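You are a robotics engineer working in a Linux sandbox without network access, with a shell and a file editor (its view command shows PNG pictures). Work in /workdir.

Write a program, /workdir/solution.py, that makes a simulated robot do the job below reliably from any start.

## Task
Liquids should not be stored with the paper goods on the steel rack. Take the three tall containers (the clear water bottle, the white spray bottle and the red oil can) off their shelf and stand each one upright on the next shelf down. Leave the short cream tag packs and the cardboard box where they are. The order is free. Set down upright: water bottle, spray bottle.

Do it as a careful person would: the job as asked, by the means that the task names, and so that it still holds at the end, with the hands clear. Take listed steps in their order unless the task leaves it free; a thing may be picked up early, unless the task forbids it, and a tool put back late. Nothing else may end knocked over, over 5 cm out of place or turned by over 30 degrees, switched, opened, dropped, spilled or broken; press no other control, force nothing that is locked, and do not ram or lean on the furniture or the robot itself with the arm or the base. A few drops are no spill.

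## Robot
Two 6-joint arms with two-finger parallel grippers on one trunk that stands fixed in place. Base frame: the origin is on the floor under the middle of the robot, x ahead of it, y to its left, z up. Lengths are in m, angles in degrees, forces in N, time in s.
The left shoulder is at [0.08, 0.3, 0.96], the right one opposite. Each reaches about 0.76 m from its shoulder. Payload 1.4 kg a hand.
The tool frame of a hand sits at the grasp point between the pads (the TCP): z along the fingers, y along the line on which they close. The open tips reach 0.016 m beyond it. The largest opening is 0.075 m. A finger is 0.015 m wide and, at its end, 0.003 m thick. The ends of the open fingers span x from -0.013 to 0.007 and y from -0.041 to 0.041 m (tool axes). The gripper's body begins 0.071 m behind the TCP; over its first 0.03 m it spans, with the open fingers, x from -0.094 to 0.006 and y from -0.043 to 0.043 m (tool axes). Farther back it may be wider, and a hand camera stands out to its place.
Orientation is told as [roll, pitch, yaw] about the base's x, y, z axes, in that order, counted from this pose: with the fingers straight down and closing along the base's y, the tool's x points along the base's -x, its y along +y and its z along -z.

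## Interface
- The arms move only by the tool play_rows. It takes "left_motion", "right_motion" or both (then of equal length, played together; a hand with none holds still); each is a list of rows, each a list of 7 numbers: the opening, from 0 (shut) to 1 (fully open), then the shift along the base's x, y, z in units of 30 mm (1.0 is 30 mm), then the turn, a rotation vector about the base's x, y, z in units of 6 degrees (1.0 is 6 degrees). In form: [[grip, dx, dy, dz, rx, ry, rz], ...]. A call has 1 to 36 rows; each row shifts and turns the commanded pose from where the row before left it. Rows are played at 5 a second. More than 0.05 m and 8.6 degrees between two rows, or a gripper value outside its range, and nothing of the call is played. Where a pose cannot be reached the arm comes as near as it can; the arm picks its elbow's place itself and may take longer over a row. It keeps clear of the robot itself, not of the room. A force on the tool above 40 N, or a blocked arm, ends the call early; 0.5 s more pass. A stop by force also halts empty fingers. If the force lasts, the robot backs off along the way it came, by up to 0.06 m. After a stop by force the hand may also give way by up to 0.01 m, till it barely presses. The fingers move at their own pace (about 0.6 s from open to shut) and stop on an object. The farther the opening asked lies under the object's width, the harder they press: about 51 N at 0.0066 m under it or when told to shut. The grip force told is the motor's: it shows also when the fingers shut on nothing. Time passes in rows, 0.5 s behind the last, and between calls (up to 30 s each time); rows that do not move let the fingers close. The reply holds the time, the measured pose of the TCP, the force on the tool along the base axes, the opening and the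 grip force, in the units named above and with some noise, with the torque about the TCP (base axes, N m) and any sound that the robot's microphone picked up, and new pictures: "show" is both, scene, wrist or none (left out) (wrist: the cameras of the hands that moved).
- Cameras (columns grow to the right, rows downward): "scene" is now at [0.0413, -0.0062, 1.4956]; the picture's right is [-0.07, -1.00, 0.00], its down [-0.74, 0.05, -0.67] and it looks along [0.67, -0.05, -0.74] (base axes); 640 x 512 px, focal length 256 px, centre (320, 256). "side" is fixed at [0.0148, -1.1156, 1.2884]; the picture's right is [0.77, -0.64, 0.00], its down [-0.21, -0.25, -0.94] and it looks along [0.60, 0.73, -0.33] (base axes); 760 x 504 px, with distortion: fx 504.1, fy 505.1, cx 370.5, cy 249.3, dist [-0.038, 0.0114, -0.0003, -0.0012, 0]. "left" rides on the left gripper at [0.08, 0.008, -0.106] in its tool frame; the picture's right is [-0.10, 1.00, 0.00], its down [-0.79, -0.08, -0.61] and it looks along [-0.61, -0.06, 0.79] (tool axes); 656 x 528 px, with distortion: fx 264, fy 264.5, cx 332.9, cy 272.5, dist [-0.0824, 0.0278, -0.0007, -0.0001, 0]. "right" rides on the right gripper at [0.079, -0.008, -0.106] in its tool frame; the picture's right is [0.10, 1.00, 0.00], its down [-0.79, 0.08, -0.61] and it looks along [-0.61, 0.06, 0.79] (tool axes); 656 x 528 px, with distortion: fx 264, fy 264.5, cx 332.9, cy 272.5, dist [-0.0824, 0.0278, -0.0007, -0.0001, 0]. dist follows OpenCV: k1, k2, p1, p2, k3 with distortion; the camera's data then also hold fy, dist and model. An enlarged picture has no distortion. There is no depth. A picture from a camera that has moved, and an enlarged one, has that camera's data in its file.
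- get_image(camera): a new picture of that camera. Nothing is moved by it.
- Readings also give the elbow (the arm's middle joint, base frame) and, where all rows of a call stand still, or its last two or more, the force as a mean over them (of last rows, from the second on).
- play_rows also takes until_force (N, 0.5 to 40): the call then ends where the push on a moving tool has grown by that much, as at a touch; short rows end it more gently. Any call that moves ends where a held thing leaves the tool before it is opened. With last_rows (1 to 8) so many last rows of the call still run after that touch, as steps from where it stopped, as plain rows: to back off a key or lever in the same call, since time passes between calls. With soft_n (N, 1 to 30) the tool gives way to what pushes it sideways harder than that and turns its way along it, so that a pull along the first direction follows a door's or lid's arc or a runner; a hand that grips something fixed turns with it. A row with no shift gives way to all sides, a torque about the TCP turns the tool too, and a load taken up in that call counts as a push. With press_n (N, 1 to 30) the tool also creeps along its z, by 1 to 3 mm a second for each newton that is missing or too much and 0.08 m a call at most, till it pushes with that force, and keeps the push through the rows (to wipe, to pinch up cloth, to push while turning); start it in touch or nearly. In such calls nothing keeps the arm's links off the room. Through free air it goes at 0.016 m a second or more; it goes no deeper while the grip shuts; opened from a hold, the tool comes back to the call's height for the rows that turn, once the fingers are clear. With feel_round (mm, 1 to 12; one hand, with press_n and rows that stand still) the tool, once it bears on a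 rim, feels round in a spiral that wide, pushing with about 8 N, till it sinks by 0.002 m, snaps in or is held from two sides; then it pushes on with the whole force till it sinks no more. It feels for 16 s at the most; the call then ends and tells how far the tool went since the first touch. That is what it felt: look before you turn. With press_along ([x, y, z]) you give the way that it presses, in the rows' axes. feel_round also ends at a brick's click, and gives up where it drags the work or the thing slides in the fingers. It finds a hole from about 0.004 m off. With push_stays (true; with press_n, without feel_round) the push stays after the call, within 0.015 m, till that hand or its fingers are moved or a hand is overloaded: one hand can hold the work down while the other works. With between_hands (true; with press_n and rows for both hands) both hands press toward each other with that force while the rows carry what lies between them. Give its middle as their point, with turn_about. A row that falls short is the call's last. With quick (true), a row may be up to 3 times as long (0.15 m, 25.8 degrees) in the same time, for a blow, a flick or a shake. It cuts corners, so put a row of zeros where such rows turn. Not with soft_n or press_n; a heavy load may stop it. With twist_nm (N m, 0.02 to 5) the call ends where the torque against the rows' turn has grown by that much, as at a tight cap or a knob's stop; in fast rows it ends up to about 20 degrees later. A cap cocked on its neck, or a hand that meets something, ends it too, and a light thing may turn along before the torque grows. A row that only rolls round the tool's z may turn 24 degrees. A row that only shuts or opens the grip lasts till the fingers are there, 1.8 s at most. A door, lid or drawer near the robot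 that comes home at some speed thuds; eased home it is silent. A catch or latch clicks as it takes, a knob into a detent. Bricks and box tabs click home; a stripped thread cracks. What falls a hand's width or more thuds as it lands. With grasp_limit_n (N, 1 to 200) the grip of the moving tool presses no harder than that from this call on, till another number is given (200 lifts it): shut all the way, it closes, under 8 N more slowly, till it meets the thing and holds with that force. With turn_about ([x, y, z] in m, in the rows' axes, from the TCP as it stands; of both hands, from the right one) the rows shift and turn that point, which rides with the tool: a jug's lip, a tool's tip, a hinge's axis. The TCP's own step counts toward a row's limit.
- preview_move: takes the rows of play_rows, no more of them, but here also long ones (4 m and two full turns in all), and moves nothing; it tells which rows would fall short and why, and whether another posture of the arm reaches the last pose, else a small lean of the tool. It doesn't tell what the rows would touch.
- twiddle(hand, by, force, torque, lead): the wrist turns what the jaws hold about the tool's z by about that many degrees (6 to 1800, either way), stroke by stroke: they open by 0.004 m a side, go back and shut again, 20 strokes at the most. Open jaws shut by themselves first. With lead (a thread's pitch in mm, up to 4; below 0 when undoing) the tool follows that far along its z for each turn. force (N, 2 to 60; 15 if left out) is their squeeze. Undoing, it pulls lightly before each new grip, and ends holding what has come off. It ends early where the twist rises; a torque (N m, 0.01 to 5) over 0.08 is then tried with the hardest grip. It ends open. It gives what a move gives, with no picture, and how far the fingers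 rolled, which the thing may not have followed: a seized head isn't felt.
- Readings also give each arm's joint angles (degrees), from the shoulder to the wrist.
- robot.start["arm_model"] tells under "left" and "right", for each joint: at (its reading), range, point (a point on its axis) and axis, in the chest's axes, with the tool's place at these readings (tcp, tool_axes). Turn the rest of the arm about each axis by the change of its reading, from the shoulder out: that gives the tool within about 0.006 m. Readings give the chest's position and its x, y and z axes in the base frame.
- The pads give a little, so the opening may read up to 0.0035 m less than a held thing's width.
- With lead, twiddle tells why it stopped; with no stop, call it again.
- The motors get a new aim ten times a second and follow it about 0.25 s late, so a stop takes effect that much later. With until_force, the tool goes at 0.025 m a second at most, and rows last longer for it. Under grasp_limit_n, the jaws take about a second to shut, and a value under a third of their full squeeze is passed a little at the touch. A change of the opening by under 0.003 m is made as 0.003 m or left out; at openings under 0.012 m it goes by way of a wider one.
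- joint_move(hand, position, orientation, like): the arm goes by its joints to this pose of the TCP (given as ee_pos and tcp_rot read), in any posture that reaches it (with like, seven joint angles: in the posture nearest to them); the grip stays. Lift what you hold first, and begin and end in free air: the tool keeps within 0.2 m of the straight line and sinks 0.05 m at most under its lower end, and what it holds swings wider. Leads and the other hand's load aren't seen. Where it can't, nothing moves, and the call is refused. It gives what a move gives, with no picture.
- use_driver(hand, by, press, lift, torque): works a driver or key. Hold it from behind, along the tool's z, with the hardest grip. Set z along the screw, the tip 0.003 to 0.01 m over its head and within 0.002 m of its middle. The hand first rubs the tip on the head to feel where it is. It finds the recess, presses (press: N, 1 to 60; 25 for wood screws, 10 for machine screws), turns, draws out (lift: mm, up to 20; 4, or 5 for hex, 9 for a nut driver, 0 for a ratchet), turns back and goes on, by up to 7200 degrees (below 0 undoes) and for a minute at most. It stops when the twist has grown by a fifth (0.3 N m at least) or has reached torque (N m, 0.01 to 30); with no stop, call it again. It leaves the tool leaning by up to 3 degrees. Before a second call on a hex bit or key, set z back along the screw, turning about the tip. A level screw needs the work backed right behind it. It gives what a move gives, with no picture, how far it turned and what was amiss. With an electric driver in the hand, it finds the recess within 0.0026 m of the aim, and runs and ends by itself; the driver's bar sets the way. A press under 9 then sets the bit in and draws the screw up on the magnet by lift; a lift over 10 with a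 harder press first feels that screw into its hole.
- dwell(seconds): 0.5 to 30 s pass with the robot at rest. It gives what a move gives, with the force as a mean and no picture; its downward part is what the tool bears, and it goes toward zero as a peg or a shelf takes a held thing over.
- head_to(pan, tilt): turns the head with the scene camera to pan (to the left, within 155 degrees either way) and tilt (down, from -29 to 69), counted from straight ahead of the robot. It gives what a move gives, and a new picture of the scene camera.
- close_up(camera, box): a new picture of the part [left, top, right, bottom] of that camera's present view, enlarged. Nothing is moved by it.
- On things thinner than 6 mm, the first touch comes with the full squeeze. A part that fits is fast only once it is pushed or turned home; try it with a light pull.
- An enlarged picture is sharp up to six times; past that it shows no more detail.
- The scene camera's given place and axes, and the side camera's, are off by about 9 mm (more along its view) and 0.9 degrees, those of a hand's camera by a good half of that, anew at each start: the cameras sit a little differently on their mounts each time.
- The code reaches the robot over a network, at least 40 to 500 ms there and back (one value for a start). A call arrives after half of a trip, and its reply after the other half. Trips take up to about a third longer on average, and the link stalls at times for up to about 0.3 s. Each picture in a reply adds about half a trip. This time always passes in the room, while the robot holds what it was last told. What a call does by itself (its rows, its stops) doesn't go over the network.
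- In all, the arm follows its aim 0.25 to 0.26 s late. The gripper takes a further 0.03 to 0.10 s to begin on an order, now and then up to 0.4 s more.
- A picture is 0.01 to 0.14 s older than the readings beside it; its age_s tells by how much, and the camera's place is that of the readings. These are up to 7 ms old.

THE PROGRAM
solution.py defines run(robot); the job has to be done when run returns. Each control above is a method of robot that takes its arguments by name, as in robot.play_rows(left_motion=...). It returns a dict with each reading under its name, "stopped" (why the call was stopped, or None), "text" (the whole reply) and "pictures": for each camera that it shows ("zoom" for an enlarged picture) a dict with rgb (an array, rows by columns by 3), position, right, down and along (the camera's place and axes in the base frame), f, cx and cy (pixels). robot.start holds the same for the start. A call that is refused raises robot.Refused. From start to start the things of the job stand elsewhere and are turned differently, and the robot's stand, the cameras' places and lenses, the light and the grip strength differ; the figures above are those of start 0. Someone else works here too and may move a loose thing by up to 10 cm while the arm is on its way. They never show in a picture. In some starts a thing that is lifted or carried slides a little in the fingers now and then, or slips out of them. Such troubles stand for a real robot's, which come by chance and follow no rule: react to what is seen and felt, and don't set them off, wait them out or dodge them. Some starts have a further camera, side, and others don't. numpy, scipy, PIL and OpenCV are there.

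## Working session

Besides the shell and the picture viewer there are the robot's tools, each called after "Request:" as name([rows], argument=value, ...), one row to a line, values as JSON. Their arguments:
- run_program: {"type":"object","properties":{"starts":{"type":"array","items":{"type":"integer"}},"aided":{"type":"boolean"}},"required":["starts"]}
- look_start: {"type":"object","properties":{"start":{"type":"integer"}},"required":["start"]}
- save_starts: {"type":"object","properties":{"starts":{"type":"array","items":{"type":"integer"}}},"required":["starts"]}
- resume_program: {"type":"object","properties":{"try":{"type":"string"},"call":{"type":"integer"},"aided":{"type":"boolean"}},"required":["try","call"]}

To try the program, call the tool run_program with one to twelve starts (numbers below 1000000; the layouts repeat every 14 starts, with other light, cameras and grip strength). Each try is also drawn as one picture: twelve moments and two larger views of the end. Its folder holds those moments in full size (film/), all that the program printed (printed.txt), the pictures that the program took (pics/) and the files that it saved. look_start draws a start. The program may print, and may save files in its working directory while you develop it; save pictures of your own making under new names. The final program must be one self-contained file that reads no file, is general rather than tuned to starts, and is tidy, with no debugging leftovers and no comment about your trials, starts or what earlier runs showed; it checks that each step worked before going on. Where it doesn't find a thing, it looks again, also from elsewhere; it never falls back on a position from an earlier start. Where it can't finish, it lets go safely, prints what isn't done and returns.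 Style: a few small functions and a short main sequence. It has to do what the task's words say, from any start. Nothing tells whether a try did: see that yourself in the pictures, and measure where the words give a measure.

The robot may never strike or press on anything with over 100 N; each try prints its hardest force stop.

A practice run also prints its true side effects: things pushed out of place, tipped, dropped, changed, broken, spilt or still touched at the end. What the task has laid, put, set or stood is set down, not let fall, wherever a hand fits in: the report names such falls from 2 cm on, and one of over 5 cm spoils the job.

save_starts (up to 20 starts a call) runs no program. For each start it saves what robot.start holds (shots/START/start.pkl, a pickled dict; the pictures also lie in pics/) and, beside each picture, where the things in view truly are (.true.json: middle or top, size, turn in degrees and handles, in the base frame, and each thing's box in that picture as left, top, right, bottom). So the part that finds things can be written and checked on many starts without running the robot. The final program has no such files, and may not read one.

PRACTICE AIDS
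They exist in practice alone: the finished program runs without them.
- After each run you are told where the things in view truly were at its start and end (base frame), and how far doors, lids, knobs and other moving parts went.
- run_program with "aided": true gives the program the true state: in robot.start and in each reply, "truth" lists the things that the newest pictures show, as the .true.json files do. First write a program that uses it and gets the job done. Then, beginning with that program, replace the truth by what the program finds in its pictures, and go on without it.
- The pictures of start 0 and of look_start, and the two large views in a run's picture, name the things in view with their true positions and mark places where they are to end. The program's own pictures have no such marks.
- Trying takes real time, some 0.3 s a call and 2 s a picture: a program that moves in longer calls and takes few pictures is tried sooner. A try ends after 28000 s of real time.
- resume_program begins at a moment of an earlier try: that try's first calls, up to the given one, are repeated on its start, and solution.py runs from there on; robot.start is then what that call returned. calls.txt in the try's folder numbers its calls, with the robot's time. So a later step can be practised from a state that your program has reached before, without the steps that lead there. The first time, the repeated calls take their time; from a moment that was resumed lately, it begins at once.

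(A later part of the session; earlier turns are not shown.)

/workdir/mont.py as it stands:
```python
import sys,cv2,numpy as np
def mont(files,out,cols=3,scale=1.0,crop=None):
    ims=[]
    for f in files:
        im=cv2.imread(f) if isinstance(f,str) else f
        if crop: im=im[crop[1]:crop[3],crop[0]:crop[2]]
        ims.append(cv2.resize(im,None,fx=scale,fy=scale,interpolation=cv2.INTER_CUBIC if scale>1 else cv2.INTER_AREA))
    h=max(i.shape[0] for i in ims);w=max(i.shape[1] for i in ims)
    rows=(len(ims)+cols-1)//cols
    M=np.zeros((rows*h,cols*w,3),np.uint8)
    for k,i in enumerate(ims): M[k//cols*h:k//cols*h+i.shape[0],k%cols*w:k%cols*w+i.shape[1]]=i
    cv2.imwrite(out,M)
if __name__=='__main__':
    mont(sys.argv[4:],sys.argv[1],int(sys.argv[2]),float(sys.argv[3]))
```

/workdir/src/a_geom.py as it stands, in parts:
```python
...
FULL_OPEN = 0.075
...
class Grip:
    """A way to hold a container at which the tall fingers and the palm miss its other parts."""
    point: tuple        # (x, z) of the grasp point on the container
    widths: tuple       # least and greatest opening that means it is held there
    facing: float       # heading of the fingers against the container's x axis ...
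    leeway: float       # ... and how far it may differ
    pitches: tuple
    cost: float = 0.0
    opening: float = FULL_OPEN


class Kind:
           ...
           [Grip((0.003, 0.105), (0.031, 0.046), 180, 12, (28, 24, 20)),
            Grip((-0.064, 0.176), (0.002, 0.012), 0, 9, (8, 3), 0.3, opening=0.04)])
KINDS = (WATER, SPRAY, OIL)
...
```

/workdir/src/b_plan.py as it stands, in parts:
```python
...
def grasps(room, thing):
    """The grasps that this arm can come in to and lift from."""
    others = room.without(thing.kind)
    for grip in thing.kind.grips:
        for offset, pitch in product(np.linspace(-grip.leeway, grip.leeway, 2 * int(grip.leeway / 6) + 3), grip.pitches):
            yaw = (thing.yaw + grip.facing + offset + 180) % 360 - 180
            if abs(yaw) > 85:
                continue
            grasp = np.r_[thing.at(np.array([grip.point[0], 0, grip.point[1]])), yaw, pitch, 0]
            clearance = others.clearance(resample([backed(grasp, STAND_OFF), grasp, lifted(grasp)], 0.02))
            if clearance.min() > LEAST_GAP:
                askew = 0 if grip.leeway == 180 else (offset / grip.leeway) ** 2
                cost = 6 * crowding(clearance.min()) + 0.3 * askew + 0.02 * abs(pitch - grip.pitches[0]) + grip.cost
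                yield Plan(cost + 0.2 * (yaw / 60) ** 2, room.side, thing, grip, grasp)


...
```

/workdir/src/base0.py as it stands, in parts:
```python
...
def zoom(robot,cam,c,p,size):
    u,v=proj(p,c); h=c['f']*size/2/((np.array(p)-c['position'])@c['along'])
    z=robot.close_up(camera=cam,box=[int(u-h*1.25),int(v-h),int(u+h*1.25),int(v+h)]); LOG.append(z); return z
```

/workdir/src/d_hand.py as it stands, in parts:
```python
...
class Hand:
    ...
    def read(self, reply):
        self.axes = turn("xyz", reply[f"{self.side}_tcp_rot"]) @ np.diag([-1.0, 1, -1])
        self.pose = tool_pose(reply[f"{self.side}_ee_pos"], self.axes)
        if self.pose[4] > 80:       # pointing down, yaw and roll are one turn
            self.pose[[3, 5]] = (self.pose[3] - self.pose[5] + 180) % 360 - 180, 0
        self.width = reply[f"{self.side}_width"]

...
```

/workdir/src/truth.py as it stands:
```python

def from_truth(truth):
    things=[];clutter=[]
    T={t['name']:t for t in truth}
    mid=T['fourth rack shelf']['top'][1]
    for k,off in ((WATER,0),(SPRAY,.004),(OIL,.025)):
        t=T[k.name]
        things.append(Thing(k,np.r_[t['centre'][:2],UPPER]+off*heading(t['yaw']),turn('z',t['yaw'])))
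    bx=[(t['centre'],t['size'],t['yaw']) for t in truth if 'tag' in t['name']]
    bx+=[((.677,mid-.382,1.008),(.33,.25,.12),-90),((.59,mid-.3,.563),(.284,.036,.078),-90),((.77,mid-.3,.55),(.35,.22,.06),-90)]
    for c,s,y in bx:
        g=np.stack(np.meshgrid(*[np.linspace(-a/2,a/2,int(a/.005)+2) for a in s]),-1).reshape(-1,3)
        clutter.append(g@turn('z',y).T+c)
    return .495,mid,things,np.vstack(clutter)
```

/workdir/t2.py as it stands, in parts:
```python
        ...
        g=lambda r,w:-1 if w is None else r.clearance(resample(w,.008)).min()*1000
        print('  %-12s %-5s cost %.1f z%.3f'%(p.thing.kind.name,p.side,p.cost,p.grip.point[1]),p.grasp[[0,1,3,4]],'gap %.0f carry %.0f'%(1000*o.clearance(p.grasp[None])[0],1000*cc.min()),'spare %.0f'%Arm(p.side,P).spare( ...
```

View /workdir/runs/017_start0/film.png

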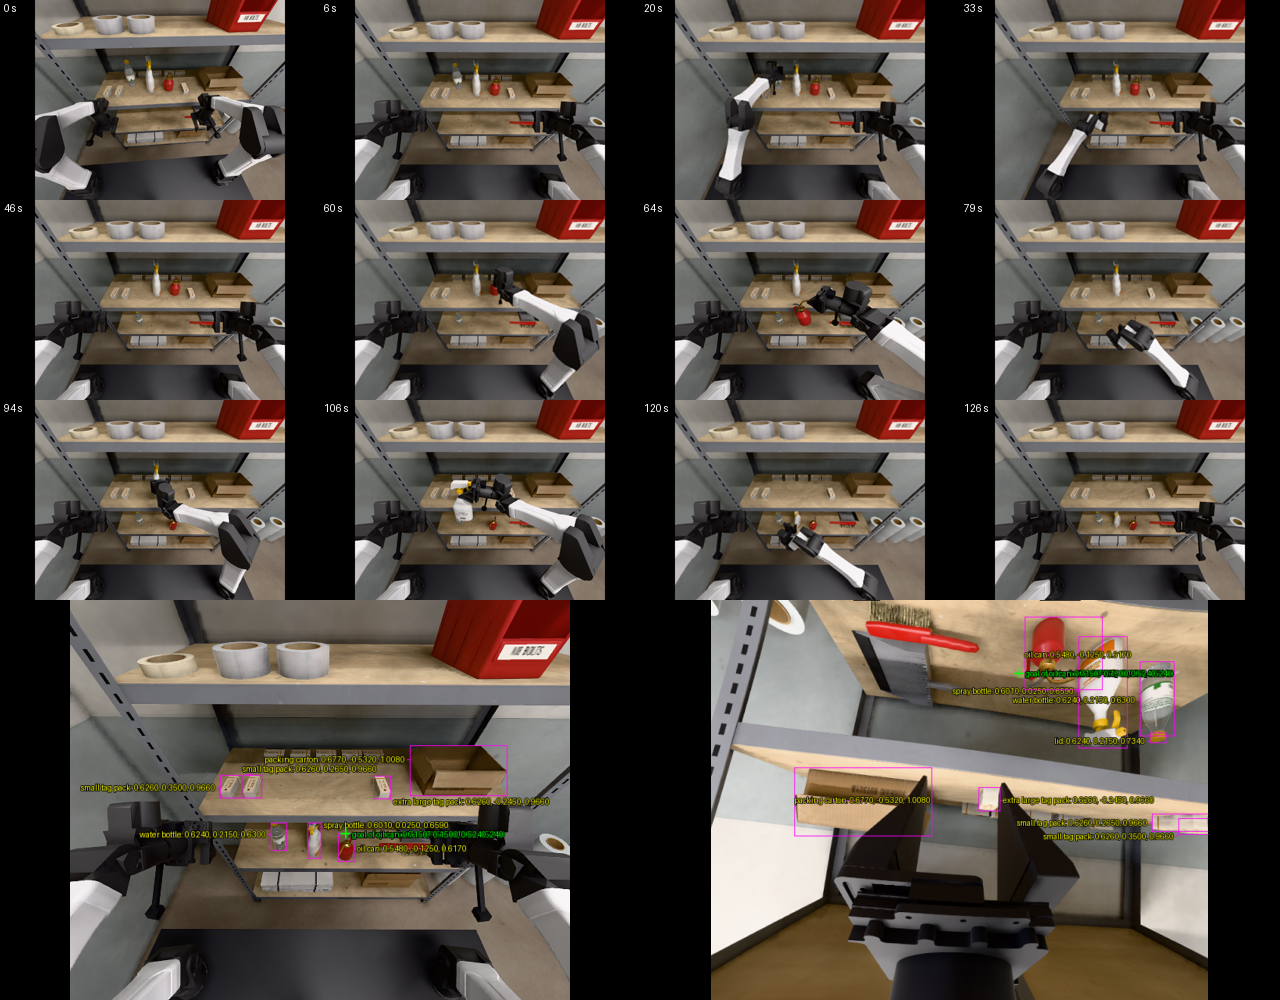

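```bash
cd /workdir && python3 - <<'E'
p='src/a_geom.py'; s=open(p).read()
s=s.replace("""    opening: float = FULL_OPEN
""","""    opening: float = FULL_OPEN
    rolls: tuple = (0,)
""")
s=s.replace("Grip((-0.064, 0.176), (0.002, 0.012), 0, 9, (8, 3), 0.3, opening=0.04)","Grip((-0.078, 0.183), (0.002, 0.016), 0, 50, (2,), 0.3, opening=0.044, rolls=(90, -90))")
open(p,'w').write(s)
p='src/b_plan.py'; s=open(p).read()
s=s.replace("""        for offset, pitch in product(np.linspace(-grip.leeway, grip.leeway, 2 * int(grip.leeway / 6) + 3), grip.pitches):""",
"""        offsets = np.linspace(-grip.leeway, grip.leeway, 2 * int(grip.leeway / 6) + 3)
        for offset, pitch, roll in product(offsets, grip.pitches, grip.rolls):""")
s=s.replace("yaw, pitch, 0]\n            clearance","yaw, pitch, roll]\n            clearance")
open(p,'w').write(s)
p='t2.py'; s=open(p).read()
s=s.replace("p.grasp[[0,1,3,4]]","p.grasp[[0,1,3,4,5]]")
open(p,'w').write(s)
E
cat src/a_geom.py src/b_plan.py src/truth.py > lib.py; (python3 t2.py 0 1 3 4 > o1.txt & python3 t2.py 6 7 8 11 > o2.txt; wait); cat o1.txt o2.txt | grep -E 'start|oil|NONE'
```

```text
start 0
  oil can      right cost 1.3 z0.183 [ 0.573 -0.12   0.     2.    90.   ] gap 108 carry 28 spare 8 tilt 8 droop [2.4 0.4] legs 0.23 0.58 -> [ 0.6   -0.235 45.   ] ways 63 37 5.8s
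start 1
  oil can      right cost 1.7 z0.183 [  0.58  -0.03 -27.     2.    90.  ] gap 55 carry 28 spare 8 tilt 9 droop [0.8 0.9] legs 0.41 0.50 -> [ 0.556 -0.188 60.   ] ways 35 41 4.9s
start 3
  oil can      right cost 2.4 z0.183 [ 0.581 -0.121 -5.444  2.    90.   ] gap 100 carry 28 spare 7 tilt 4 droop [1.9 0.3] legs 0.26 0.57 -> [ 0.556 -0.218 60.   ] ways 63 31 4.1s
start 4
  oil can      right cost 2.2 z0.183 [ 0.531 -0.118 -2.     2.    90.   ] gap 116 carry 28 spare 8 tilt 10 droop [3.6 0.2] legs 0.21 0.61 -> [ 0.586 -0.218 60.   ] ways 63 36 4.4s
start 6
  oil can      right cost 2.0 z0.183 [  0.554  -0.038 -11.444   2.     90.   ] gap 111 carry 28 spare 8 tilt 4 droop [2.9 0.3] legs 0.27 0.60 -> [ 0.6   -0.235 45.   ] ways 63 37 5.0s
start 7
  oil can      right cost 2.3 z0.183 [ 0.54  -0.052  3.     2.    90.   ] gap 104 carry 28 spare 8 tilt 7 droop [3.  0.5] legs 0.22 0.60 -> [ 0.586 -0.248 60.   ] ways 63 26 4.7s
start 8
  oil can      right cost 1.3 z0.183 [ 0.526 -0.185  7.     2.    90.   ] gap 72 carry 28 spare 8 tilt 7 droop [1.9 0.3] legs 0.19 0.59 -> [ 0.6   -0.265 45.   ] ways 63 45 4.6s
start 11
  oil can      right cost 1.4 z0.183 [ 0.573 -0.265  7.444  2.    90.   ] gap 57 carry 28 spare 8 tilt 8 droop [1.5 0.7] legs 0.27 0.62 -> [ 0.6   -0.295 45.   ] ways 64 45 5.1s
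```

```bash
cd /workdir && cat lib.py src/d_hand.py src/aided.py > solution.py
```

```text
(no output)
```

Request:
run_program(starts=[1,3,4,5], aided=true)

```text
start 1: the program ran to its end; ended at 135 s after 43 calls; force stops 0; side effects: none; picture: runs/018_start1/film.png
truly, at the start (base frame, m): water bottle middle [0.567, 0.147, 1.054], turned 124.0 degrees; fourth rack shelf top [0.715, -0.15, 0.524], turned -90.0 degrees; spray bottle middle [0.709, 0.107, 1.083], turned 29.0 degrees; oil can middle [0.592, -0.082, 1.041], turned -77.0 degrees; small tag pack middle [0.697, 0.265, 0.966], turned -3.0 degrees; extra large tag pack middle [0.697, -0.245, 0.966], turned 3.0 degrees; small tag pack middle [0.697, 0.35, 0.966], turned -4.0 degrees; lid middle [0.567, 0.147, 1.158], turned 124.0 degrees
truly, at the end (base frame, m): water bottle middle [0.62, 0.139, 0.63], turned 78.0 degrees; fourth rack shelf top [0.715, -0.15, 0.524], turned -90.0 degrees; spray bottle middle [0.621, -0.08, 0.659], turned -6.0 degrees; oil can middle [0.602, -0.199, 0.617], turned -8.0 degrees; small tag pack middle [0.697, 0.35, 0.966], turned -4.0 degrees; small tag pack middle [0.697, 0.265, 0.966], turned -3.0 degrees; extra large tag pack middle [0.697, -0.245, 0.966], turned 3.0 degrees; packing carton middle [0.677, -0.532, 1.008], turned -90.0 degrees
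truly, parts that move: spray bottle trigger turns from 0 (shut) to 20 (open) degrees: -0 at the start, -0 to -0 on the way, -0 at the end
  0.579  -0.031   1.128 -26.609   1.7    89.7  ] err [-1. -0. -3.  0. -0. -0.] w6.4 [ 12. -50. -85.] tilt 2 yaw -77  
 22 halt     [ 0.278 -0.135  1.099 75.982 -1.3   90.8  ] err [-0. -0.  1.  1. -0.  1.] w6.2 [ 50.   8. -87.] tilt 8 yaw 13  
 23 landed   [ 0.559 -0.188  0.714 60.793  1.    89.6  ] err [ 3. -0.  7.  1. -1. -0.] w6.2 [ 53.  -8. -90.] tilt 9 yaw -1  
 24 relaxed  [ 0.559 -0.188  0.714 60.793  1.    89.6  ] err [-0.  0.  0.  1. -1. -0.] w6.2 [ 53.  -8. -90.] tilt 9 yaw -1  
 25 loose    [ 0.559 -0.188  0.714 60.695  1.    89.7  ] err [-0. -0. -0.  1. -1. -0.] w14.4 [ 49. -12. -92.] tilt 5 yaw -8  
 26 open     [ 0.558 -0.188  0.713 60.802  1.2   90.1  ] err [-1. -0. -1.  1. -1.  0.] w44.2 [ 44. -11. -96.] tilt 0 yaw -8  
 27 away     [ 0.503 -0.28   0.717 60.466  4.7   90.803] err [-1.  3. -6.  0. -0.  1.] w44.2 [  99.   81. -100.] tilt 0 yaw -8  
 28 rest     [ 0.301 -0.32   1.027  1.308 45.782  1.439] err [ 1.  0. -3.  1.  1.  1.] w44.2 [ 301.  121. -410.] tilt 0 yaw -8  
spray bottle left (-0.004, 0.186) [  0.709   0.107   1.134  26.    -10.      0.   ] cost 6.0
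 31 standoff [ 0.613  0.062  1.118 25.41  -9.499 -0.117] err [ 1.  3.  3. -1.  1. -0.] w54.0 [ 96.  45. -35.] tilt 0 yaw 29  
 32 near     [ 0.662  0.086  1.13  25.932 -9.693 -0.376] err [-3.  0.  5. -0.  0. -0.] w54.0 [ 47.  21. -47.] tilt 0 yaw 29  
 33 at       [ 0.705  0.107  1.14  25.834 -9.792 -0.397] err [-4. -0.  6. -0.  0. -0.] w54.0 [  4.   0. -57.] tilt 0 yaw 29  
 34 shut     [ 0.706  0.107  1.14  25.57  -9.693  0.359] err [-3.  0.  6. -0.  0.  0.] w29.2 [  4.  -1. -57.] tilt 1 yaw 30  
 35 halt     [  0.41   -0.058   1.176 -82.815 -11.872  -0.821] err [ 1.  3. -7.  0.  1. -1.] w28.8 [-11.  -8. -61.] tilt 6 yaw -77  
 36 landed   [  0.625  -0.061   0.723  -0.166 -10.794  -0.362] err [ 4. -1. 13. -0. -1. -0.] w28.4 [  9.  -6. -61.] tilt 6 yaw 7  
 37 relaxed  [  0.624  -0.061   0.724  -0.562 -10.793  -0.401] err [-1.  0.  1. -1. -1. -0.] w28.4 [  9.  -6. -63.] tilt 6 yaw 6  
 38 loose    [ 0.624 -0.062  0.723 -1.005 -9.9    0.052] err [-1. -1. -1. -1.  0.  0.] w36.2 [  2.  -8. -62.] tilt 4 yaw 6  
 39 open     [ 0.624 -0.063  0.723 -1.197 -9.9   -0.035] err [-1. -2. -0. -1.  0. -0.] w54.4 [  2. -13. -64.] tilt 1 yaw 6  
 40 away     [ 0.516 -0.057  0.725 -0.562  5.75   0.76 ] err [ 1.  4. -8. -1.  1.  1.] w54.2 [105. -23. -66.] tilt 0 yaw -6  
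 41 rest     [ 0.299  0.319  1.027 -0.285 45.4   -0.203] err [-1. -1. -3. -0.  0. -0.] w54.2 [ 322. -399. -368.] tilt 0 yaw -6

start 3: the program ran to its end; ended at 183 s after 56 calls; force stops 0; side effects: none; picture: runs/018_start3/film.png
truly, at the start (base frame, m): water bottle middle [0.593, 0.158, 1.054], turned 135.0 degrees; fourth rack shelf top [0.715, -0.1, 0.524], turned -90.0 degrees; spray bottle middle [0.7, 0.035, 1.083], turned -104.0 degrees; oil can middle [0.633, -0.131, 1.041], turned -11.0 degrees; small tag pack middle [0.58, 0.333, 0.966], turned -4.0 degrees; small tag pack middle [0.58, 0.248, 0.966], turned -3.0 degrees; extra large tag pack middle [0.58, -0.262, 0.966], turned 3.0 degrees; lid middle [0.593, 0.158, 1.158], turned 135.0 degrees; packing carton middle [0.677, -0.482, 1.008], turned -90.0 degrees; hand brush middle [0.59, -0.4, 0.563], turned -90.0 degrees
truly, at the end (base frame, m): water bottle middle [0.63, 0.219, 0.63], turned 164.0 degrees; fourth rack shelf top [0.715, -0.1, 0.524], turned -90.0 degrees; spray bottle middle [0.549, -0.01, 0.659], turned -33.0 degrees; oil can middle [0.681, -0.132, 1.041], turned -23.0 degrees; extra large tag pack middle [0.58, -0.262, 0.966], turned 3.0 degrees; small tag pack middle [0.58, 0.333, 0.966], turned -4.0 degrees; small tag pack middle [0.58, 0.248, 0.966], turned -3.0 degrees; packing carton middle [0.677, -0.482, 1.008], turned -90.0 degrees; masking tape middle [0.576, 0.392, 1.384], turned -76.0 degrees; duct tape middle [0.575, 0.221, 1.396], turned -84.0 degrees
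truly, parts that move: spray bottle trigger turns from 0 (shut) to 20 (open) degrees: -0 at the start, -0 to -0 on the way, -0 at the end
49. -331. -416.] tilt 0 yaw -33  
oil can right (-0.078, 0.183) [ 0.581 -0.121  1.131 -5.444  2.    90.   ] cost 2.4
 31 standoff [ 0.47  -0.112  1.133 -4.216  2.3   89.6  ] err [-1. -2. -2.  1.  0. -0.] w43.9 [163. -19. -92.] tilt 0 yaw -11  
 32 near     [ 0.528 -0.116  1.13  -4.412  2.2   89.7  ] err [-4.  0. -3.  1.  0. -0.] w43.9 [107. -14. -89.] tilt 0 yaw -12  
 33 at       [ 0.576 -0.12   1.131 -4.6    1.7   90.   ] err [-5.  1.  0.  1. -0.  0.] w43.9 [ 72.  -9. -85.] tilt 6 yaw -14  
MOVED [ 0.658 -0.136  0.948] [ 0.672 -0.135  0.948] -10.999999999999998 -13.999999999999998
 35 rest     [ 0.3   -0.32   1.028  0.133 46.099  0.312] err [-0.  0. -2.  0.  1.  0.] w43.9 [339. 193.  13.] tilt 0 yaw -15  
oil can right (-0.078, 0.183) [ 0.588 -0.113  1.131 -9.444  2.    90.   ] cost 2.4
 38 standoff [ 0.478 -0.099  1.132 -8.317  2.    89.5  ] err [-1. -4. -3.  1. -0. -1.] w43.9 [161. -28. -91.] tilt 0 yaw -15  
 39 near     [ 0.534 -0.105  1.131 -8.306  1.7   89.8  ] err [-5. -0. -1.  1. -0. -0.] w43.9 [108. -21. -89.] tilt 1 yaw -16  
 40 at       [ 0.584 -0.113  1.13  -8.403  1.6   89.9  ] err [-4.  0. -1.  1. -0. -0.] w43.9 [ 71. -12. -84.] tilt 5 yaw -20  
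MOVED [ 0.663 -0.133  0.948] [ 0.678 -0.134  0.948] -15.000000000000002 -19.999999999999996
 42 rest     [ 0.3   -0.319  1.027 -0.011 46.3    0.209] err [ 0.  1. -3. -0.  1.  0.] w43.9 [347. 196.  14.] tilt 0 yaw -21  
oil can right (-0.078, 0.183) [  0.598  -0.104   1.131 -15.444   2.     90.   ] cost 2.4
 45 standoff [  0.489  -0.077   1.132 -14.412   2.3    89.7  ] err [-2. -2. -3.  1.  0. -0.] w43.9 [158. -46. -91.] tilt 0 yaw -21  
 46 near     [  0.544  -0.09    1.135 -14.285   1.7    90.5  ] err [-5.  1.  2.  1. -0.  1.] w43.9 [120. -37. -94.] tilt 0 yaw -22  
MOVED [ 0.67  -0.132  0.948] [ 0.687 -0.136  0.948] -21.0 -22.0
 48 rest     [ 0.301 -0.32   1.029  0.173 45.699  0.41 ] err [ 1.  1. -1.  0.  1.  0.] w43.9 [363. 192.  12.] tilt 0 yaw -22  
oil can right (-0.078, 0.183) [  0.615  -0.107   1.131 -16.444   2.     90.   ] cost 2.4
 51 standoff [  0.508  -0.078   1.133 -15.318   2.1    89.5  ] err [-1. -2. -2.  1.  0. -1.] w43.9 [156. -49. -92.] tilt 0 yaw -22  
 52 near     [  0.562  -0.092   1.135 -15.392   1.5    90.3  ] err [-4.  1.  3.  1. -1.  0.] w43.9 [119. -41. -95.] tilt 0 yaw -23  
MOVED [ 0.687 -0.136  0.948] [ 0.704 -0.143  0.948] -22.0 -23.000000000000004
 54 rest     [ 0.302 -0.32   1.033  0.142 45.4    0.101] err [2. 0. 3. 0. 0. 0.] w43.9 [379. 188.   8.] tilt 0 yaw -23

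start 4: the program ran to its end; ended at 139 s after 43 calls; force stops 0; side effects: none; picture: runs/018_start4/film.png
truly, at the start (base frame, m): water bottle middle [0.572, 0.178, 1.054], turned 129.0 degrees; fourth rack shelf top [0.715, -0.15, 0.524], turned -90.0 degrees; spray bottle middle [0.635, 0.018, 1.083], turned 88.0 degrees; oil can middle [0.584, -0.12, 1.041], turned -2.0 degrees; small tag pack middle [0.617, 0.265, 0.966], turned -3.0 degrees; small tag pack middle [0.617, 0.35, 0.966], turned -4.0 degrees; extra large tag pack middle [0.617, -0.245, 0.966], turned 3.0 degrees; lid middle [0.572, 0.178, 1.158], turned 129.0 degrees
truly, at the end (base frame, m): water bottle middle [0.625, 0.213, 0.63], turned 163.0 degrees; fourth rack shelf top [0.715, -0.15, 0.524], turned -90.0 degrees; spray bottle middle [0.597, -0.031, 0.659], turned 137.0 degrees; oil can middle [0.626, -0.167, 0.617], turned 55.0 degrees; small tag pack middle [0.617, 0.35, 0.966], turned -4.0 degrees; small tag pack middle [0.617, 0.265, 0.966], turned -3.0 degrees; extra large tag pack middle [0.617, -0.245, 0.966], turned 3.0 degrees; packing carton middle [0.677, -0.532, 1.008], turned -90.0 degrees; lid middle [0.625, 0.213, 0.734], turned 163.0 degrees
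truly, parts that move: spray bottle trigger turns from 0 (shut) to 20 (open) degrees: -0 at the start, -0 to -0 on the way, -0 at the end; cardboard box left flap turns from -90 (shut) to 60 (open) degrees: 7 at the start, 7 to 7 on the way, 7 at the end
  
 21 shut     [  0.632   0.023   1.138 -33.714  -6.094   0.267] err [-3.  1.  4.  0. -0.  0.] w30.5 [  3.  -5. -55.] tilt 0 yaw 88  
 22 halt     [  0.409  -0.084   1.159 -84.312  -7.376  -1.361] err [ 3.  1. -7.  1.  1. -1.] w30.5 [ -2.  -9. -57.] tilt 3 yaw 37  
 23 landed   [ 0.595 -0.032  0.713 15.93  -5.872 -0.578] err [ 0. -2.  3.  1.  0. -1.] w30.5 [  2.  -0. -54.] tilt 1 yaw 137  
 24 relaxed  [ 0.595 -0.032  0.713 15.936 -5.96  -0.692] err [-0. -0.  0.  1.  0. -1.] w30.5 [  1.   0. -54.] tilt 1 yaw 137  
 25 loose    [ 0.595 -0.032  0.713 16.141 -5.948 -0.786] err [-1.  0.  0.  1.  0. -1.] w38.5 [  2.   1. -54.] tilt 0 yaw 137  
 26 open     [ 0.595 -0.032  0.714 16.04  -5.951 -0.765] err [-1.  0.  1.  1.  0. -1.] w54.5 [  2.   1. -55.] tilt 0 yaw 137  
 27 away     [ 0.49  -0.059  0.715 15.325  5.273  0.537] err [ 1.  1. -7.  0.  0.  1.] w54.5 [106.  28. -56.] tilt 0 yaw 137  
 28 rest     [ 0.299  0.319  1.028  0.611 45.298  0.505] err [-1. -1. -2.  1.  0.  1.] w54.5 [ 298. -350. -369.] tilt 0 yaw 137  
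oil can right (-0.078, 0.183) [ 0.531 -0.118  1.131 -2.     2.    90.   ] cost 2.1
 31 standoff [ 0.421 -0.115  1.137 -1.708  2.3   89.8  ] err [-0. -1.  2.  0.  0. -0.] w44.0 [163.  -5. -96.] tilt 0 yaw -2  
 32 near     [ 0.478 -0.116  1.129 -1.726  3.    89.499] err [-3.  0. -4.  0.  1. -1.] w44.0 [105.  -4. -88.] tilt 0 yaw -2  
 33 at       [ 0.528 -0.118  1.127 -1.71   2.8   89.8  ] err [-3.  0. -4.  0.  1. -0.] w44.0 [ 56.  -2. -86.] tilt 0 yaw -2  
 34 shut     [ 0.528 -0.117  1.134 -1.685  1.7   90.5  ] err [-3.  1.  3.  0. -0.  1.] w7.0 [ 58.  -3. -93.] tilt 2 yaw -2  
 35 halt     [ 0.361 -0.142  1.161 49.622  1.8   90.7  ] err [ 3.  2. -3. -0.  1.  1.] w7.0 [ 41.  45. -92.] tilt 2 yaw 49  
 36 landed   [ 0.587 -0.22   0.709 60.     2.5   90.   ] err [ 1. -3.  2.  0.  0.  0.] w6.6 [ 40.  52. -91.] tilt 1 yaw 55  
 37 relaxed  [ 0.587 -0.221  0.71  60.     2.5   90.   ] err [ 0. -1.  1.  0.  0.  0.] w6.6 [ 40.  53. -92.] tilt 1 yaw 55  
 38 loose    [ 0.587 -0.222  0.71  59.796  2.5   89.9  ] err [ 0. -2.  1. -0.  0. -0.] w14.6 [ 39.  55. -93.] tilt 0 yaw 55  
 39 open     [ 0.587 -0.222  0.71  59.796  2.5   89.9  ] err [ 0. -2.  1. -0.  0. -0.] w43.5 [ 39.  55. -93.] tilt 0 yaw 55  
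 40 away     [ 0.531 -0.312  0.712 60.14   5.7   90.402] err [-1.  3. -7.  0.  1.  0.] w43.5 [ 95. 145. -95.] tilt 0 yaw 55  
 41 rest     [ 0.3   -0.32   1.027 -0.437 45.294 -0.808] err [ 0. -0. -3. -0.  0. -1.] w43.5 [ 326.  153. -410.] tilt 0 yaw 55

start 5: the program ran to its end; ended at 135 s after 43 calls; force stops 0; side effects: none; picture: runs/018_start5/film.png
truly, at the start (base frame, m): water bottle middle [0.669, 0.084, 1.054], turned 123.0 degrees; fourth rack shelf top [0.715, -0.15, 0.524], turned -90.0 degrees; spray bottle middle [0.602, -0.02, 1.083], turned 164.0 degrees; oil can middle [0.584, -0.129, 1.041], turned -179.0 degrees; small tag pack middle [0.58, 0.308, 0.966], turned -4.0 degrees; extra large tag pack middle [0.58, -0.287, 0.966], turned 3.0 degrees; small tag pack middle [0.58, 0.223, 0.966], turned -3.0 degrees
truly, at the end (base frame, m): water bottle middle [0.627, 0.213, 0.63], turned 100.0 degrees; fourth rack shelf top [0.715, -0.15, 0.524], turned -90.0 degrees; spray bottle middle [0.598, 0.028, 0.659], turned 155.0 degrees; oil can middle [0.619, -0.102, 0.617], turned 151.0 degrees; small tag pack middle [0.58, 0.308, 0.966], turned -4.0 degrees; extra large tag pack middle [0.58, -0.287, 0.966], turned 3.0 degrees; small tag pack middle [0.58, 0.223, 0.966], turned -3.0 degrees; packing carton middle [0.677, -0.532, 1.008], turned -90.0 degrees; lid middle [0.627, 0.213, 0.734], turned 100.0 degrees
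truly, parts that move: spray bottle trigger turns from 0 (shut) to 20 (open) degrees: -0 at the start, -0 to -0 on the way, -0 at the end; cardboard box left flap turns from -90 (shut) to 60 (open) degrees: 7 at the start, 7 to 7 on the way, 7 at the end
 -6.    -0.042] err [-3. -1.  4.  0.  0. -0.] w29.0 [  6.   0. -55.] tilt 0 yaw 164  
 22 halt     [ 0.336  0.123  1.086 98.917 -6.104  1.562] err [ 1. -4. -7. -1.  1.  2.] w28.6 [ -5.  14. -61.] tilt 3 yaw -92  
 23 landed   [  0.599   0.031   0.722 -14.822  -6.388   0.392] err [ 4.  1. 12.  0. -0.  0.] w28.1 [  9.  -5. -61.] tilt 3 yaw 155  
 24 relaxed  [  0.598   0.031   0.723 -14.633  -6.474   0.58 ] err [-0. -1.  1.  0. -0.  1.] w28.3 [  9.  -6. -62.] tilt 3 yaw 155  
 25 loose    [  0.598   0.03    0.723 -14.63   -6.479   0.524] err [-1. -1.  1.  0. -0.  1.] w36.3 [ -0.  -2. -64.] tilt 0 yaw 155  
 26 open     [  0.598   0.03    0.723 -14.73   -6.478   0.535] err [-1. -1.  1.  0. -0.  1.] w54.4 [ -0.  -2. -64.] tilt 0 yaw 155  
 27 away     [  0.494   0.055   0.725 -14.318   5.386  -0.387] err [ 2. -4. -6.  1.  0. -0.] w54.4 [103. -27. -66.] tilt 0 yaw 155  
 28 rest     [ 0.301 -0.321  1.028  0.227 45.399  0.304] err [ 1. -1. -2.  0.  0.  0.] w54.4 [ 297.  349. -369.] tilt 0 yaw 155  
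water bottle left (0, 0.104) [ 0.669  0.084  1.052  1.065 18.     0.   ] cost 1.0
 31 standoff [ 0.563  0.084  1.088  1.205 18.3    0.033] err [-2.  2.  2.  0.  0.  0.] w75.0 [106.  -0. -34.] tilt 0 yaw 123  
 32 near     [ 0.618  0.084  1.07   1.595 17.8   -0.032] err [-3.  1.  3.  1. -0. -0.] w75.0 [ 51.  -0. -16.] tilt 0 yaw 123  
 33 at       [ 0.666  0.083  1.057  1.548 17.297 -0.343] err [-3. -1.  5.  0. -1. -0.] w75.0 [ 3.  1. -3.] tilt 0 yaw 123  
 34 shut     [ 0.667  0.083  1.058  1.408 17.49  -0.599] err [-2. -1.  6.  0. -1. -1.] w59.2 [ 2.  0. -3.] tilt 1 yaw 122  
 35 halt     [  0.408   0.106   1.089 -53.101  18.09    0.621] err [ 3. -1.  4.  1. -0.  1.] w59.2 [ 4.  3. -4.] tilt 2 yaw 68  
 36 landed   [  0.626   0.211   0.632 -29.534  17.895   0.42 ] err [ 1.  1.  4.  0. -0.  0.] w58.4 [ 2.  3. -1.] tilt 1 yaw 99  
 37 relaxed  [  0.626   0.211   0.633 -29.534  17.895   0.42 ] err [ 0.  1.  0.  0. -0.  0.] w58.4 [ 2.  3. -2.] tilt 1 yaw 99  
 38 loose    [  0.626   0.212   0.633 -29.534  17.895   0.42 ] err [ 0.  1.  0.  0. -0.  0.] w66.4 [ 1.  1. -3.] tilt 0 yaw 99  
 39 open     [  0.626   0.212   0.633 -29.434  17.895   0.42 ] err [ 0.  1.  0.  1. -0.  0.] w75.0 [ 1.  1. -3.] tilt 0 yaw 99  
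 40 away     [  0.53    0.263   0.659 -29.52   19.388  -0.704] err [-5. -0. -7.  0.  1. -1.] w75.0 [ 97. -50. -29.] tilt 0 yaw 100  
 41 rest     [ 0.3    0.319  1.025 -0.258 45.3    0.101] err [-0. -1. -5. -0.  0.  0.] w75.0 [ 327. -106. -395.] tilt 0 yaw 100
```

```bash
cd /workdir && cat runs/018_start3/printed.txt | head -30 | cut -c1-170; ls runs/018_start3/pics/*right.png | tr '\n' ' '; python3 - <<'E'
from mont import mont
import glob,cv2
fs=sorted(glob.glob('runs/018_start3/pics/*right.png'))
f4=sorted(glob.glob('runs/018_start4/pics/*right.png'))
print(f4)
mont(fs[1:4]+f4[1:5]+f4[5:7],'v/a.png',3,.75)
E
```

```text
water bottle left (0, 0.104) [ 0.593  0.158  1.052  1.452 18.     0.   ] cost 1.0
  5 standoff [ 0.486  0.158  1.084  1.528 18.699  0.169] err [-3.  3. -2.  0.  1.  0.] w74.9 [107.   0. -30.] tilt 0 yaw 135  
  6 near     [ 0.541  0.157  1.066  1.75  18.598  0.303] err [-4.  1. -2.  0.  1.  0.] w74.9 [ 52.   1. -12.] tilt 0 yaw 135  
  7 at       [ 0.589  0.159  1.052  1.927 18.299  0.165] err [-4.  1.  0.  0.  0.  0.] w74.9 [ 4. -1.  2.] tilt 0 yaw 135  
  8 shut     [ 0.59   0.157  1.053  1.668 18.299 -0.198] err [-3. -1.  1.  0.  0. -0.] w57.8 [ 3. -0.  2.] tilt 1 yaw 135  
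  9 halt     [  0.387  -0.003   1.075 -60.362  18.28    0.86 ] err [ 2.  0. 10.  1. -2.  1.] w57.8 [4. 9. 1.] tilt 2 yaw 73  
 10 landed   [ 0.625  0.209  0.632 29.922 18.4    0.133] err [-0. -1.  4. -0.  0.  0.] w57.8 [4. 1. 0.] tilt 5 yaw 163  
 11 relaxed  [ 0.625  0.208  0.633 29.811 18.3    0.066] err [ 0. -1.  1. -0.  0.  0.] w57.8 [ 4.  2. -1.] tilt 5 yaw 163  
 12 loose    [ 0.625  0.21   0.633 30.242 18.198  0.263] err [-0.  1.  1.  0.  0.  0.] w66.0 [ 6.  6. -2.] tilt 2 yaw 164  
 13 open     [ 0.624  0.21   0.632 30.347 18.198  0.296] err [-0.  1.  1.  0.  0.  0.] w74.9 [ 6.  9. -2.] tilt 0 yaw 164  
 14 away     [ 0.531  0.159  0.659 30.361 19.039  1.556] err [-3.  2. -7.  0.  1.  2.] w74.9 [ 99.  60. -29.] tilt 0 yaw 164  
 15 rest     [ 0.299  0.318  1.026  0.47  45.399  0.406] err [-1. -2. -4.  0.  0.  0.] w74.9 [ 331.  -99. -396.] tilt 0 yaw 164  
spray bottle left (0, 0.186) [ 0.699  0.031  1.134  0.438 -6.     0.   ] cost 1.9
 18 standoff [ 0.588  0.033  1.126  0.718 -5.89  -0.351] err [-2.  3.  4.  0.  0. -0.] w54.0 [112.   2. -43.] tilt 0 yaw -104  
 19 near     [ 0.646  0.031  1.135  0.817 -6.593 -0.301] err [-3. -0.  6.  0. -1. -0.] w54.0 [ 54.   4. -52.] tilt 0 yaw -104  
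 20 at       [ 0.696  0.032  1.141  0.916 -6.695 -0.27 ] err [-3.  1.  7.  0. -1. -0.] w54.0 [  4.   3. -58.] tilt 0 yaw -104  
 21 shut     [ 0.696  0.033  1.143  1.139 -6.362 -0.694] err [-3.  2.  9.  1. -0. -1.] w38.2 [  4.   1. -60.] tilt 0 yaw -104  
 22 halt     [  0.396  -0.074   1.12  -83.273  -0.438  -6.986] err [0. 0. 0. 0. 0. 0.] w33.4 [ -9.  16. -91.] tilt 18 yaw -156 stopped in row 26 (left hand): the arm was 
 23 landed   [  0.595  -0.03    0.759  14.492 -12.476   4.644] err [-0.  0. 49. -1. -6.  5.] w33.8 [  6.   7. -96.] tilt 8 yaw -50  
 24 relaxed  [ 0.587 -0.022  0.763 13.168 -9.13  10.392] err [-8.  8.  5. -2. -3. 10.] w33.8 [ -2.  15. -97.] tilt 15 yaw -50  
 25 loose    [ 0.586 -0.02   0.764 13.469 -9.249 11.476] err [-9.  9.  6. -2. -3. 11.] w41.8 [   7.   15. -100.] tilt 11 yaw -61  
 26 open     [ 0.585 -0.019  0.762 13.375 -8.843 11.915] err [-10.  11.   3.  -2.  -3.  12.] w53.8 [  8.  18. -99.] tilt 10 yaw -61  
 27 away     [ 0.488 -0.056  0.805 13.646 -0.782  7.861] err [-0.  3. 37. -1. -6.  8.] w53.8 [  61.   46. -146.] tilt 0 yaw -33  
 28 rest     [ 0.3    0.321  1.075 -1.117 39.237  5.838] err [ 0.  1. 44. -1. -6.  6.] w53.8 [ 249. -331. -416.] tilt 0 yaw -33  
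oil can right (-0.078, 0.183) [ 0.581 -0.121  1.131 -5.444  2.    90.   ] cost 2.4
 31 standoff [ 0.47  -0.112  1.133 -4.216  2.3   89.6  ] err [-1. -2. -2.  1.  0. -0.] w43.9 [163. -19. -92.] tilt 0 yaw -11  
 32 near     [ 0.528 -0.116  1.13  -4.412  2.2   89.7  ] err [-4.  0. -3.  1.  0. -0.] w43.9 [107. -14. -89.] tilt 0 yaw -12  
 33 at       [ 0.576 -0.12   1.131 -4.6    1.7   90.   ] err [-5.  1.  0.  1. -0.  0.] w43.9 [ 72.  -9. -85.] tilt 6 yaw -14  
MOVED [ 0.658 -0.136  0.948] [ 0.672 -0.135  0.948] -10.999999999999998 -13.999999999999998
 35 rest     [ 0.3   -0.32   1.028  0.133 46.099  0.312] err [-0.  0. -2.  0.  1.  0.] w43.9 [339. 193.  13.] tilt 0 yaw -15  
runs/018_start3/pics/000_right.png runs/018_start3/pics/039_right.png runs/018_start3/pics/040_right.png runs/018_start3/pics/041_right.png runs/018_start3/pics/047_right.png runs/018_start3/pics/048_right.png runs/018_start3/pics/049_right.png runs/018_start3/pics/055_right.png runs/018_start3/pics/056_right.png runs/018_start3/pics/062_right.png runs/018_start3/pics/063_right.png ['runs/018_start4/pics/000_right.png', 'runs/018_start4/pics/040_right.png', 'runs/018_start4/pics/041_right.png', 'runs/018_start4/pics/042_right.png', 'runs/018_start4/pics/043_right.png', 'runs/018_start4/pics/045_right.png', 'runs/018_start4/pics/046_right.png', 'runs/018_start4/pics/050_right.png', 'runs/018_start4/pics/051_right.png']
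```

View /workdir/v/a.png

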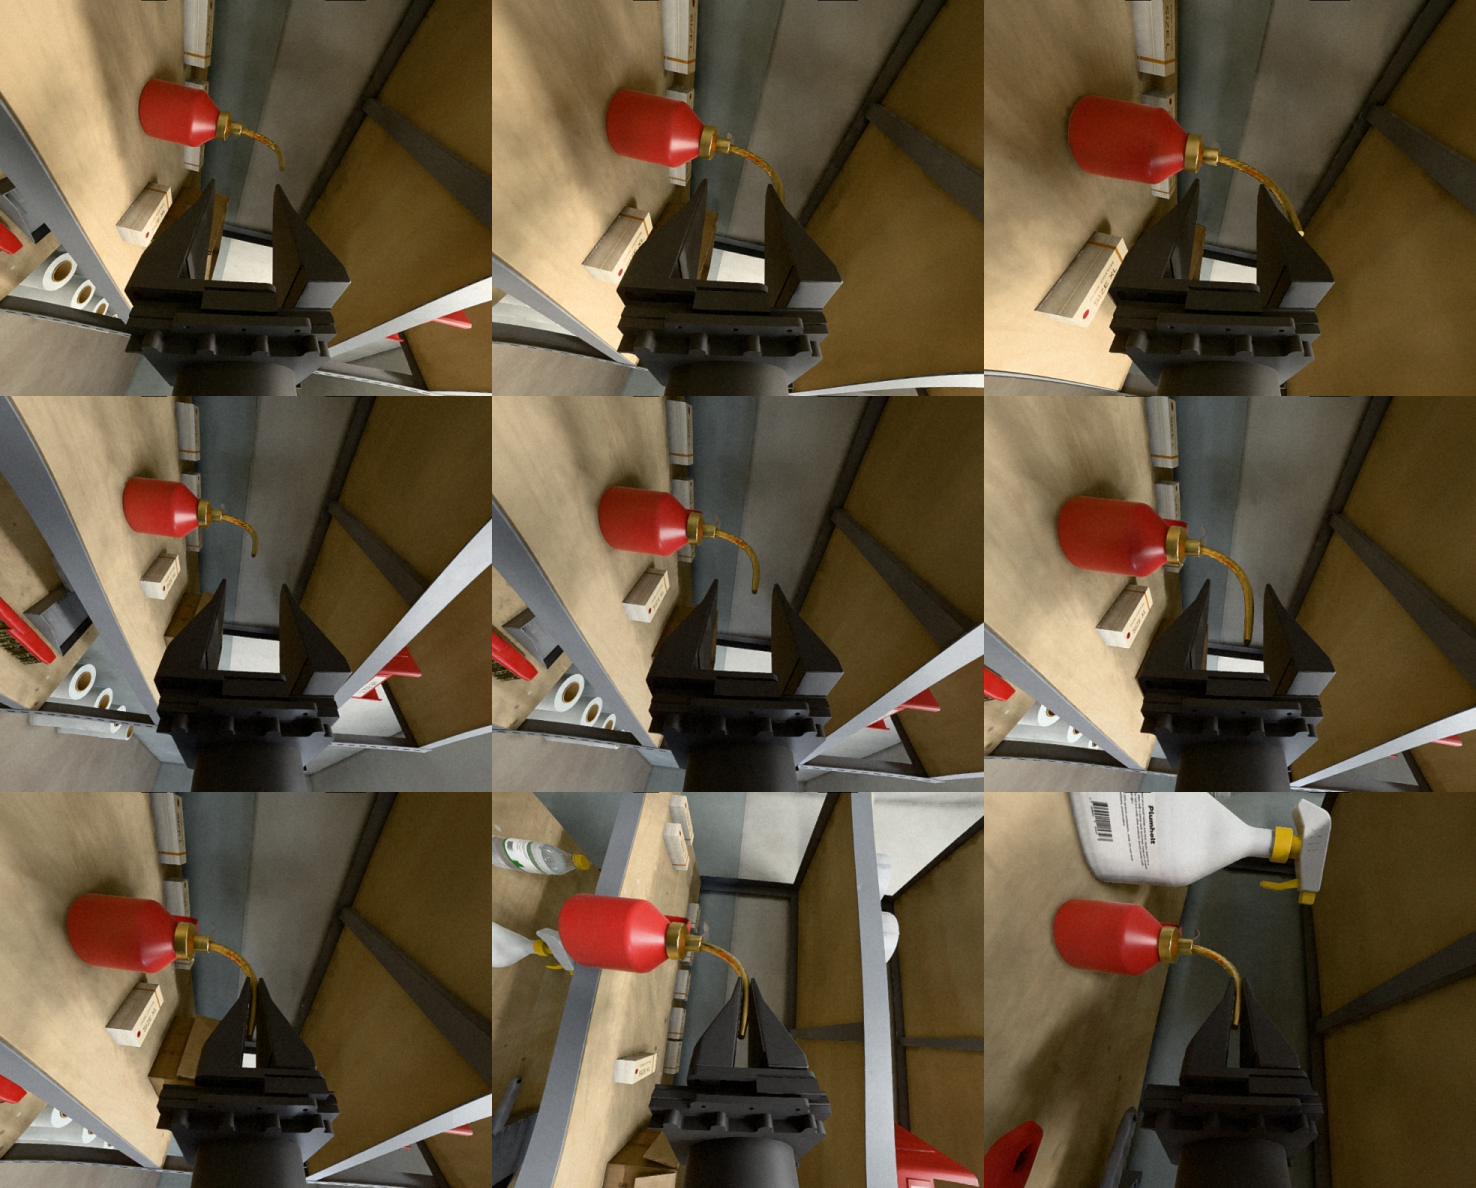

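```bash
cd /workdir && python3 - <<'E'
from mont import mont
import glob,cv2,json
fs=[sorted(glob.glob(f'runs/{r}/pics/*zoom.png'))[0] for r in ('017_start0','018_start1','018_start3','018_start4','018_start5')]
fs.append(sorted(glob.glob(f'runs/018_start5/pics/*zoom.png'))[-1])
print([cv2.imread(f).shape for f in fs]); print(open(fs[0][:-4]+'.json').read()); print(open('runs/017_start0/pics/004_scene.json').read());print(open('runs/017_start0/pics/007_left.json').read())
mont(fs,'v/a.png',2,1)
E
```

```text
[(512, 640, 3), (512, 640, 3), (512, 640, 3), (512, 640, 3), (512, 640, 3), (512, 640, 3)]
{"position": [0.0435, 0.0, 1.4985], "right": [0.0001, -1.0, 0.0], "down": [-0.7189, -0.0001, -0.6951], "along": [0.6951, 0.0001, -0.7189], "f": 513.1, "cx": 320.0, "cy": 332.0, "age_s": 0.035}
{"position": [0.0435, 0.0, 1.4985], "right": [0.0001, -1.0, 0.0], "down": [-0.719, 0.0, -0.6951], "along": [0.6951, 0.0, -0.719], "f": 256.5, "cx": 320.0, "cy": 256.0, "age_s": 0.019}
{"position": [0.5447, 0.178, 1.0278], "right": [-0.0223, 0.9957, 0.0896], "down": [-0.3449, -0.0917, 0.9342], "along": [0.9384, -0.0101, 0.3455], "f": 264.0, "cx": 332.9, "cy": 272.5, "fy": 264.5, "dist": [-0.0824, 0.0278, -0.0007, -0.0001, 0], "model": "radial", "age_s": 0.045}
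```

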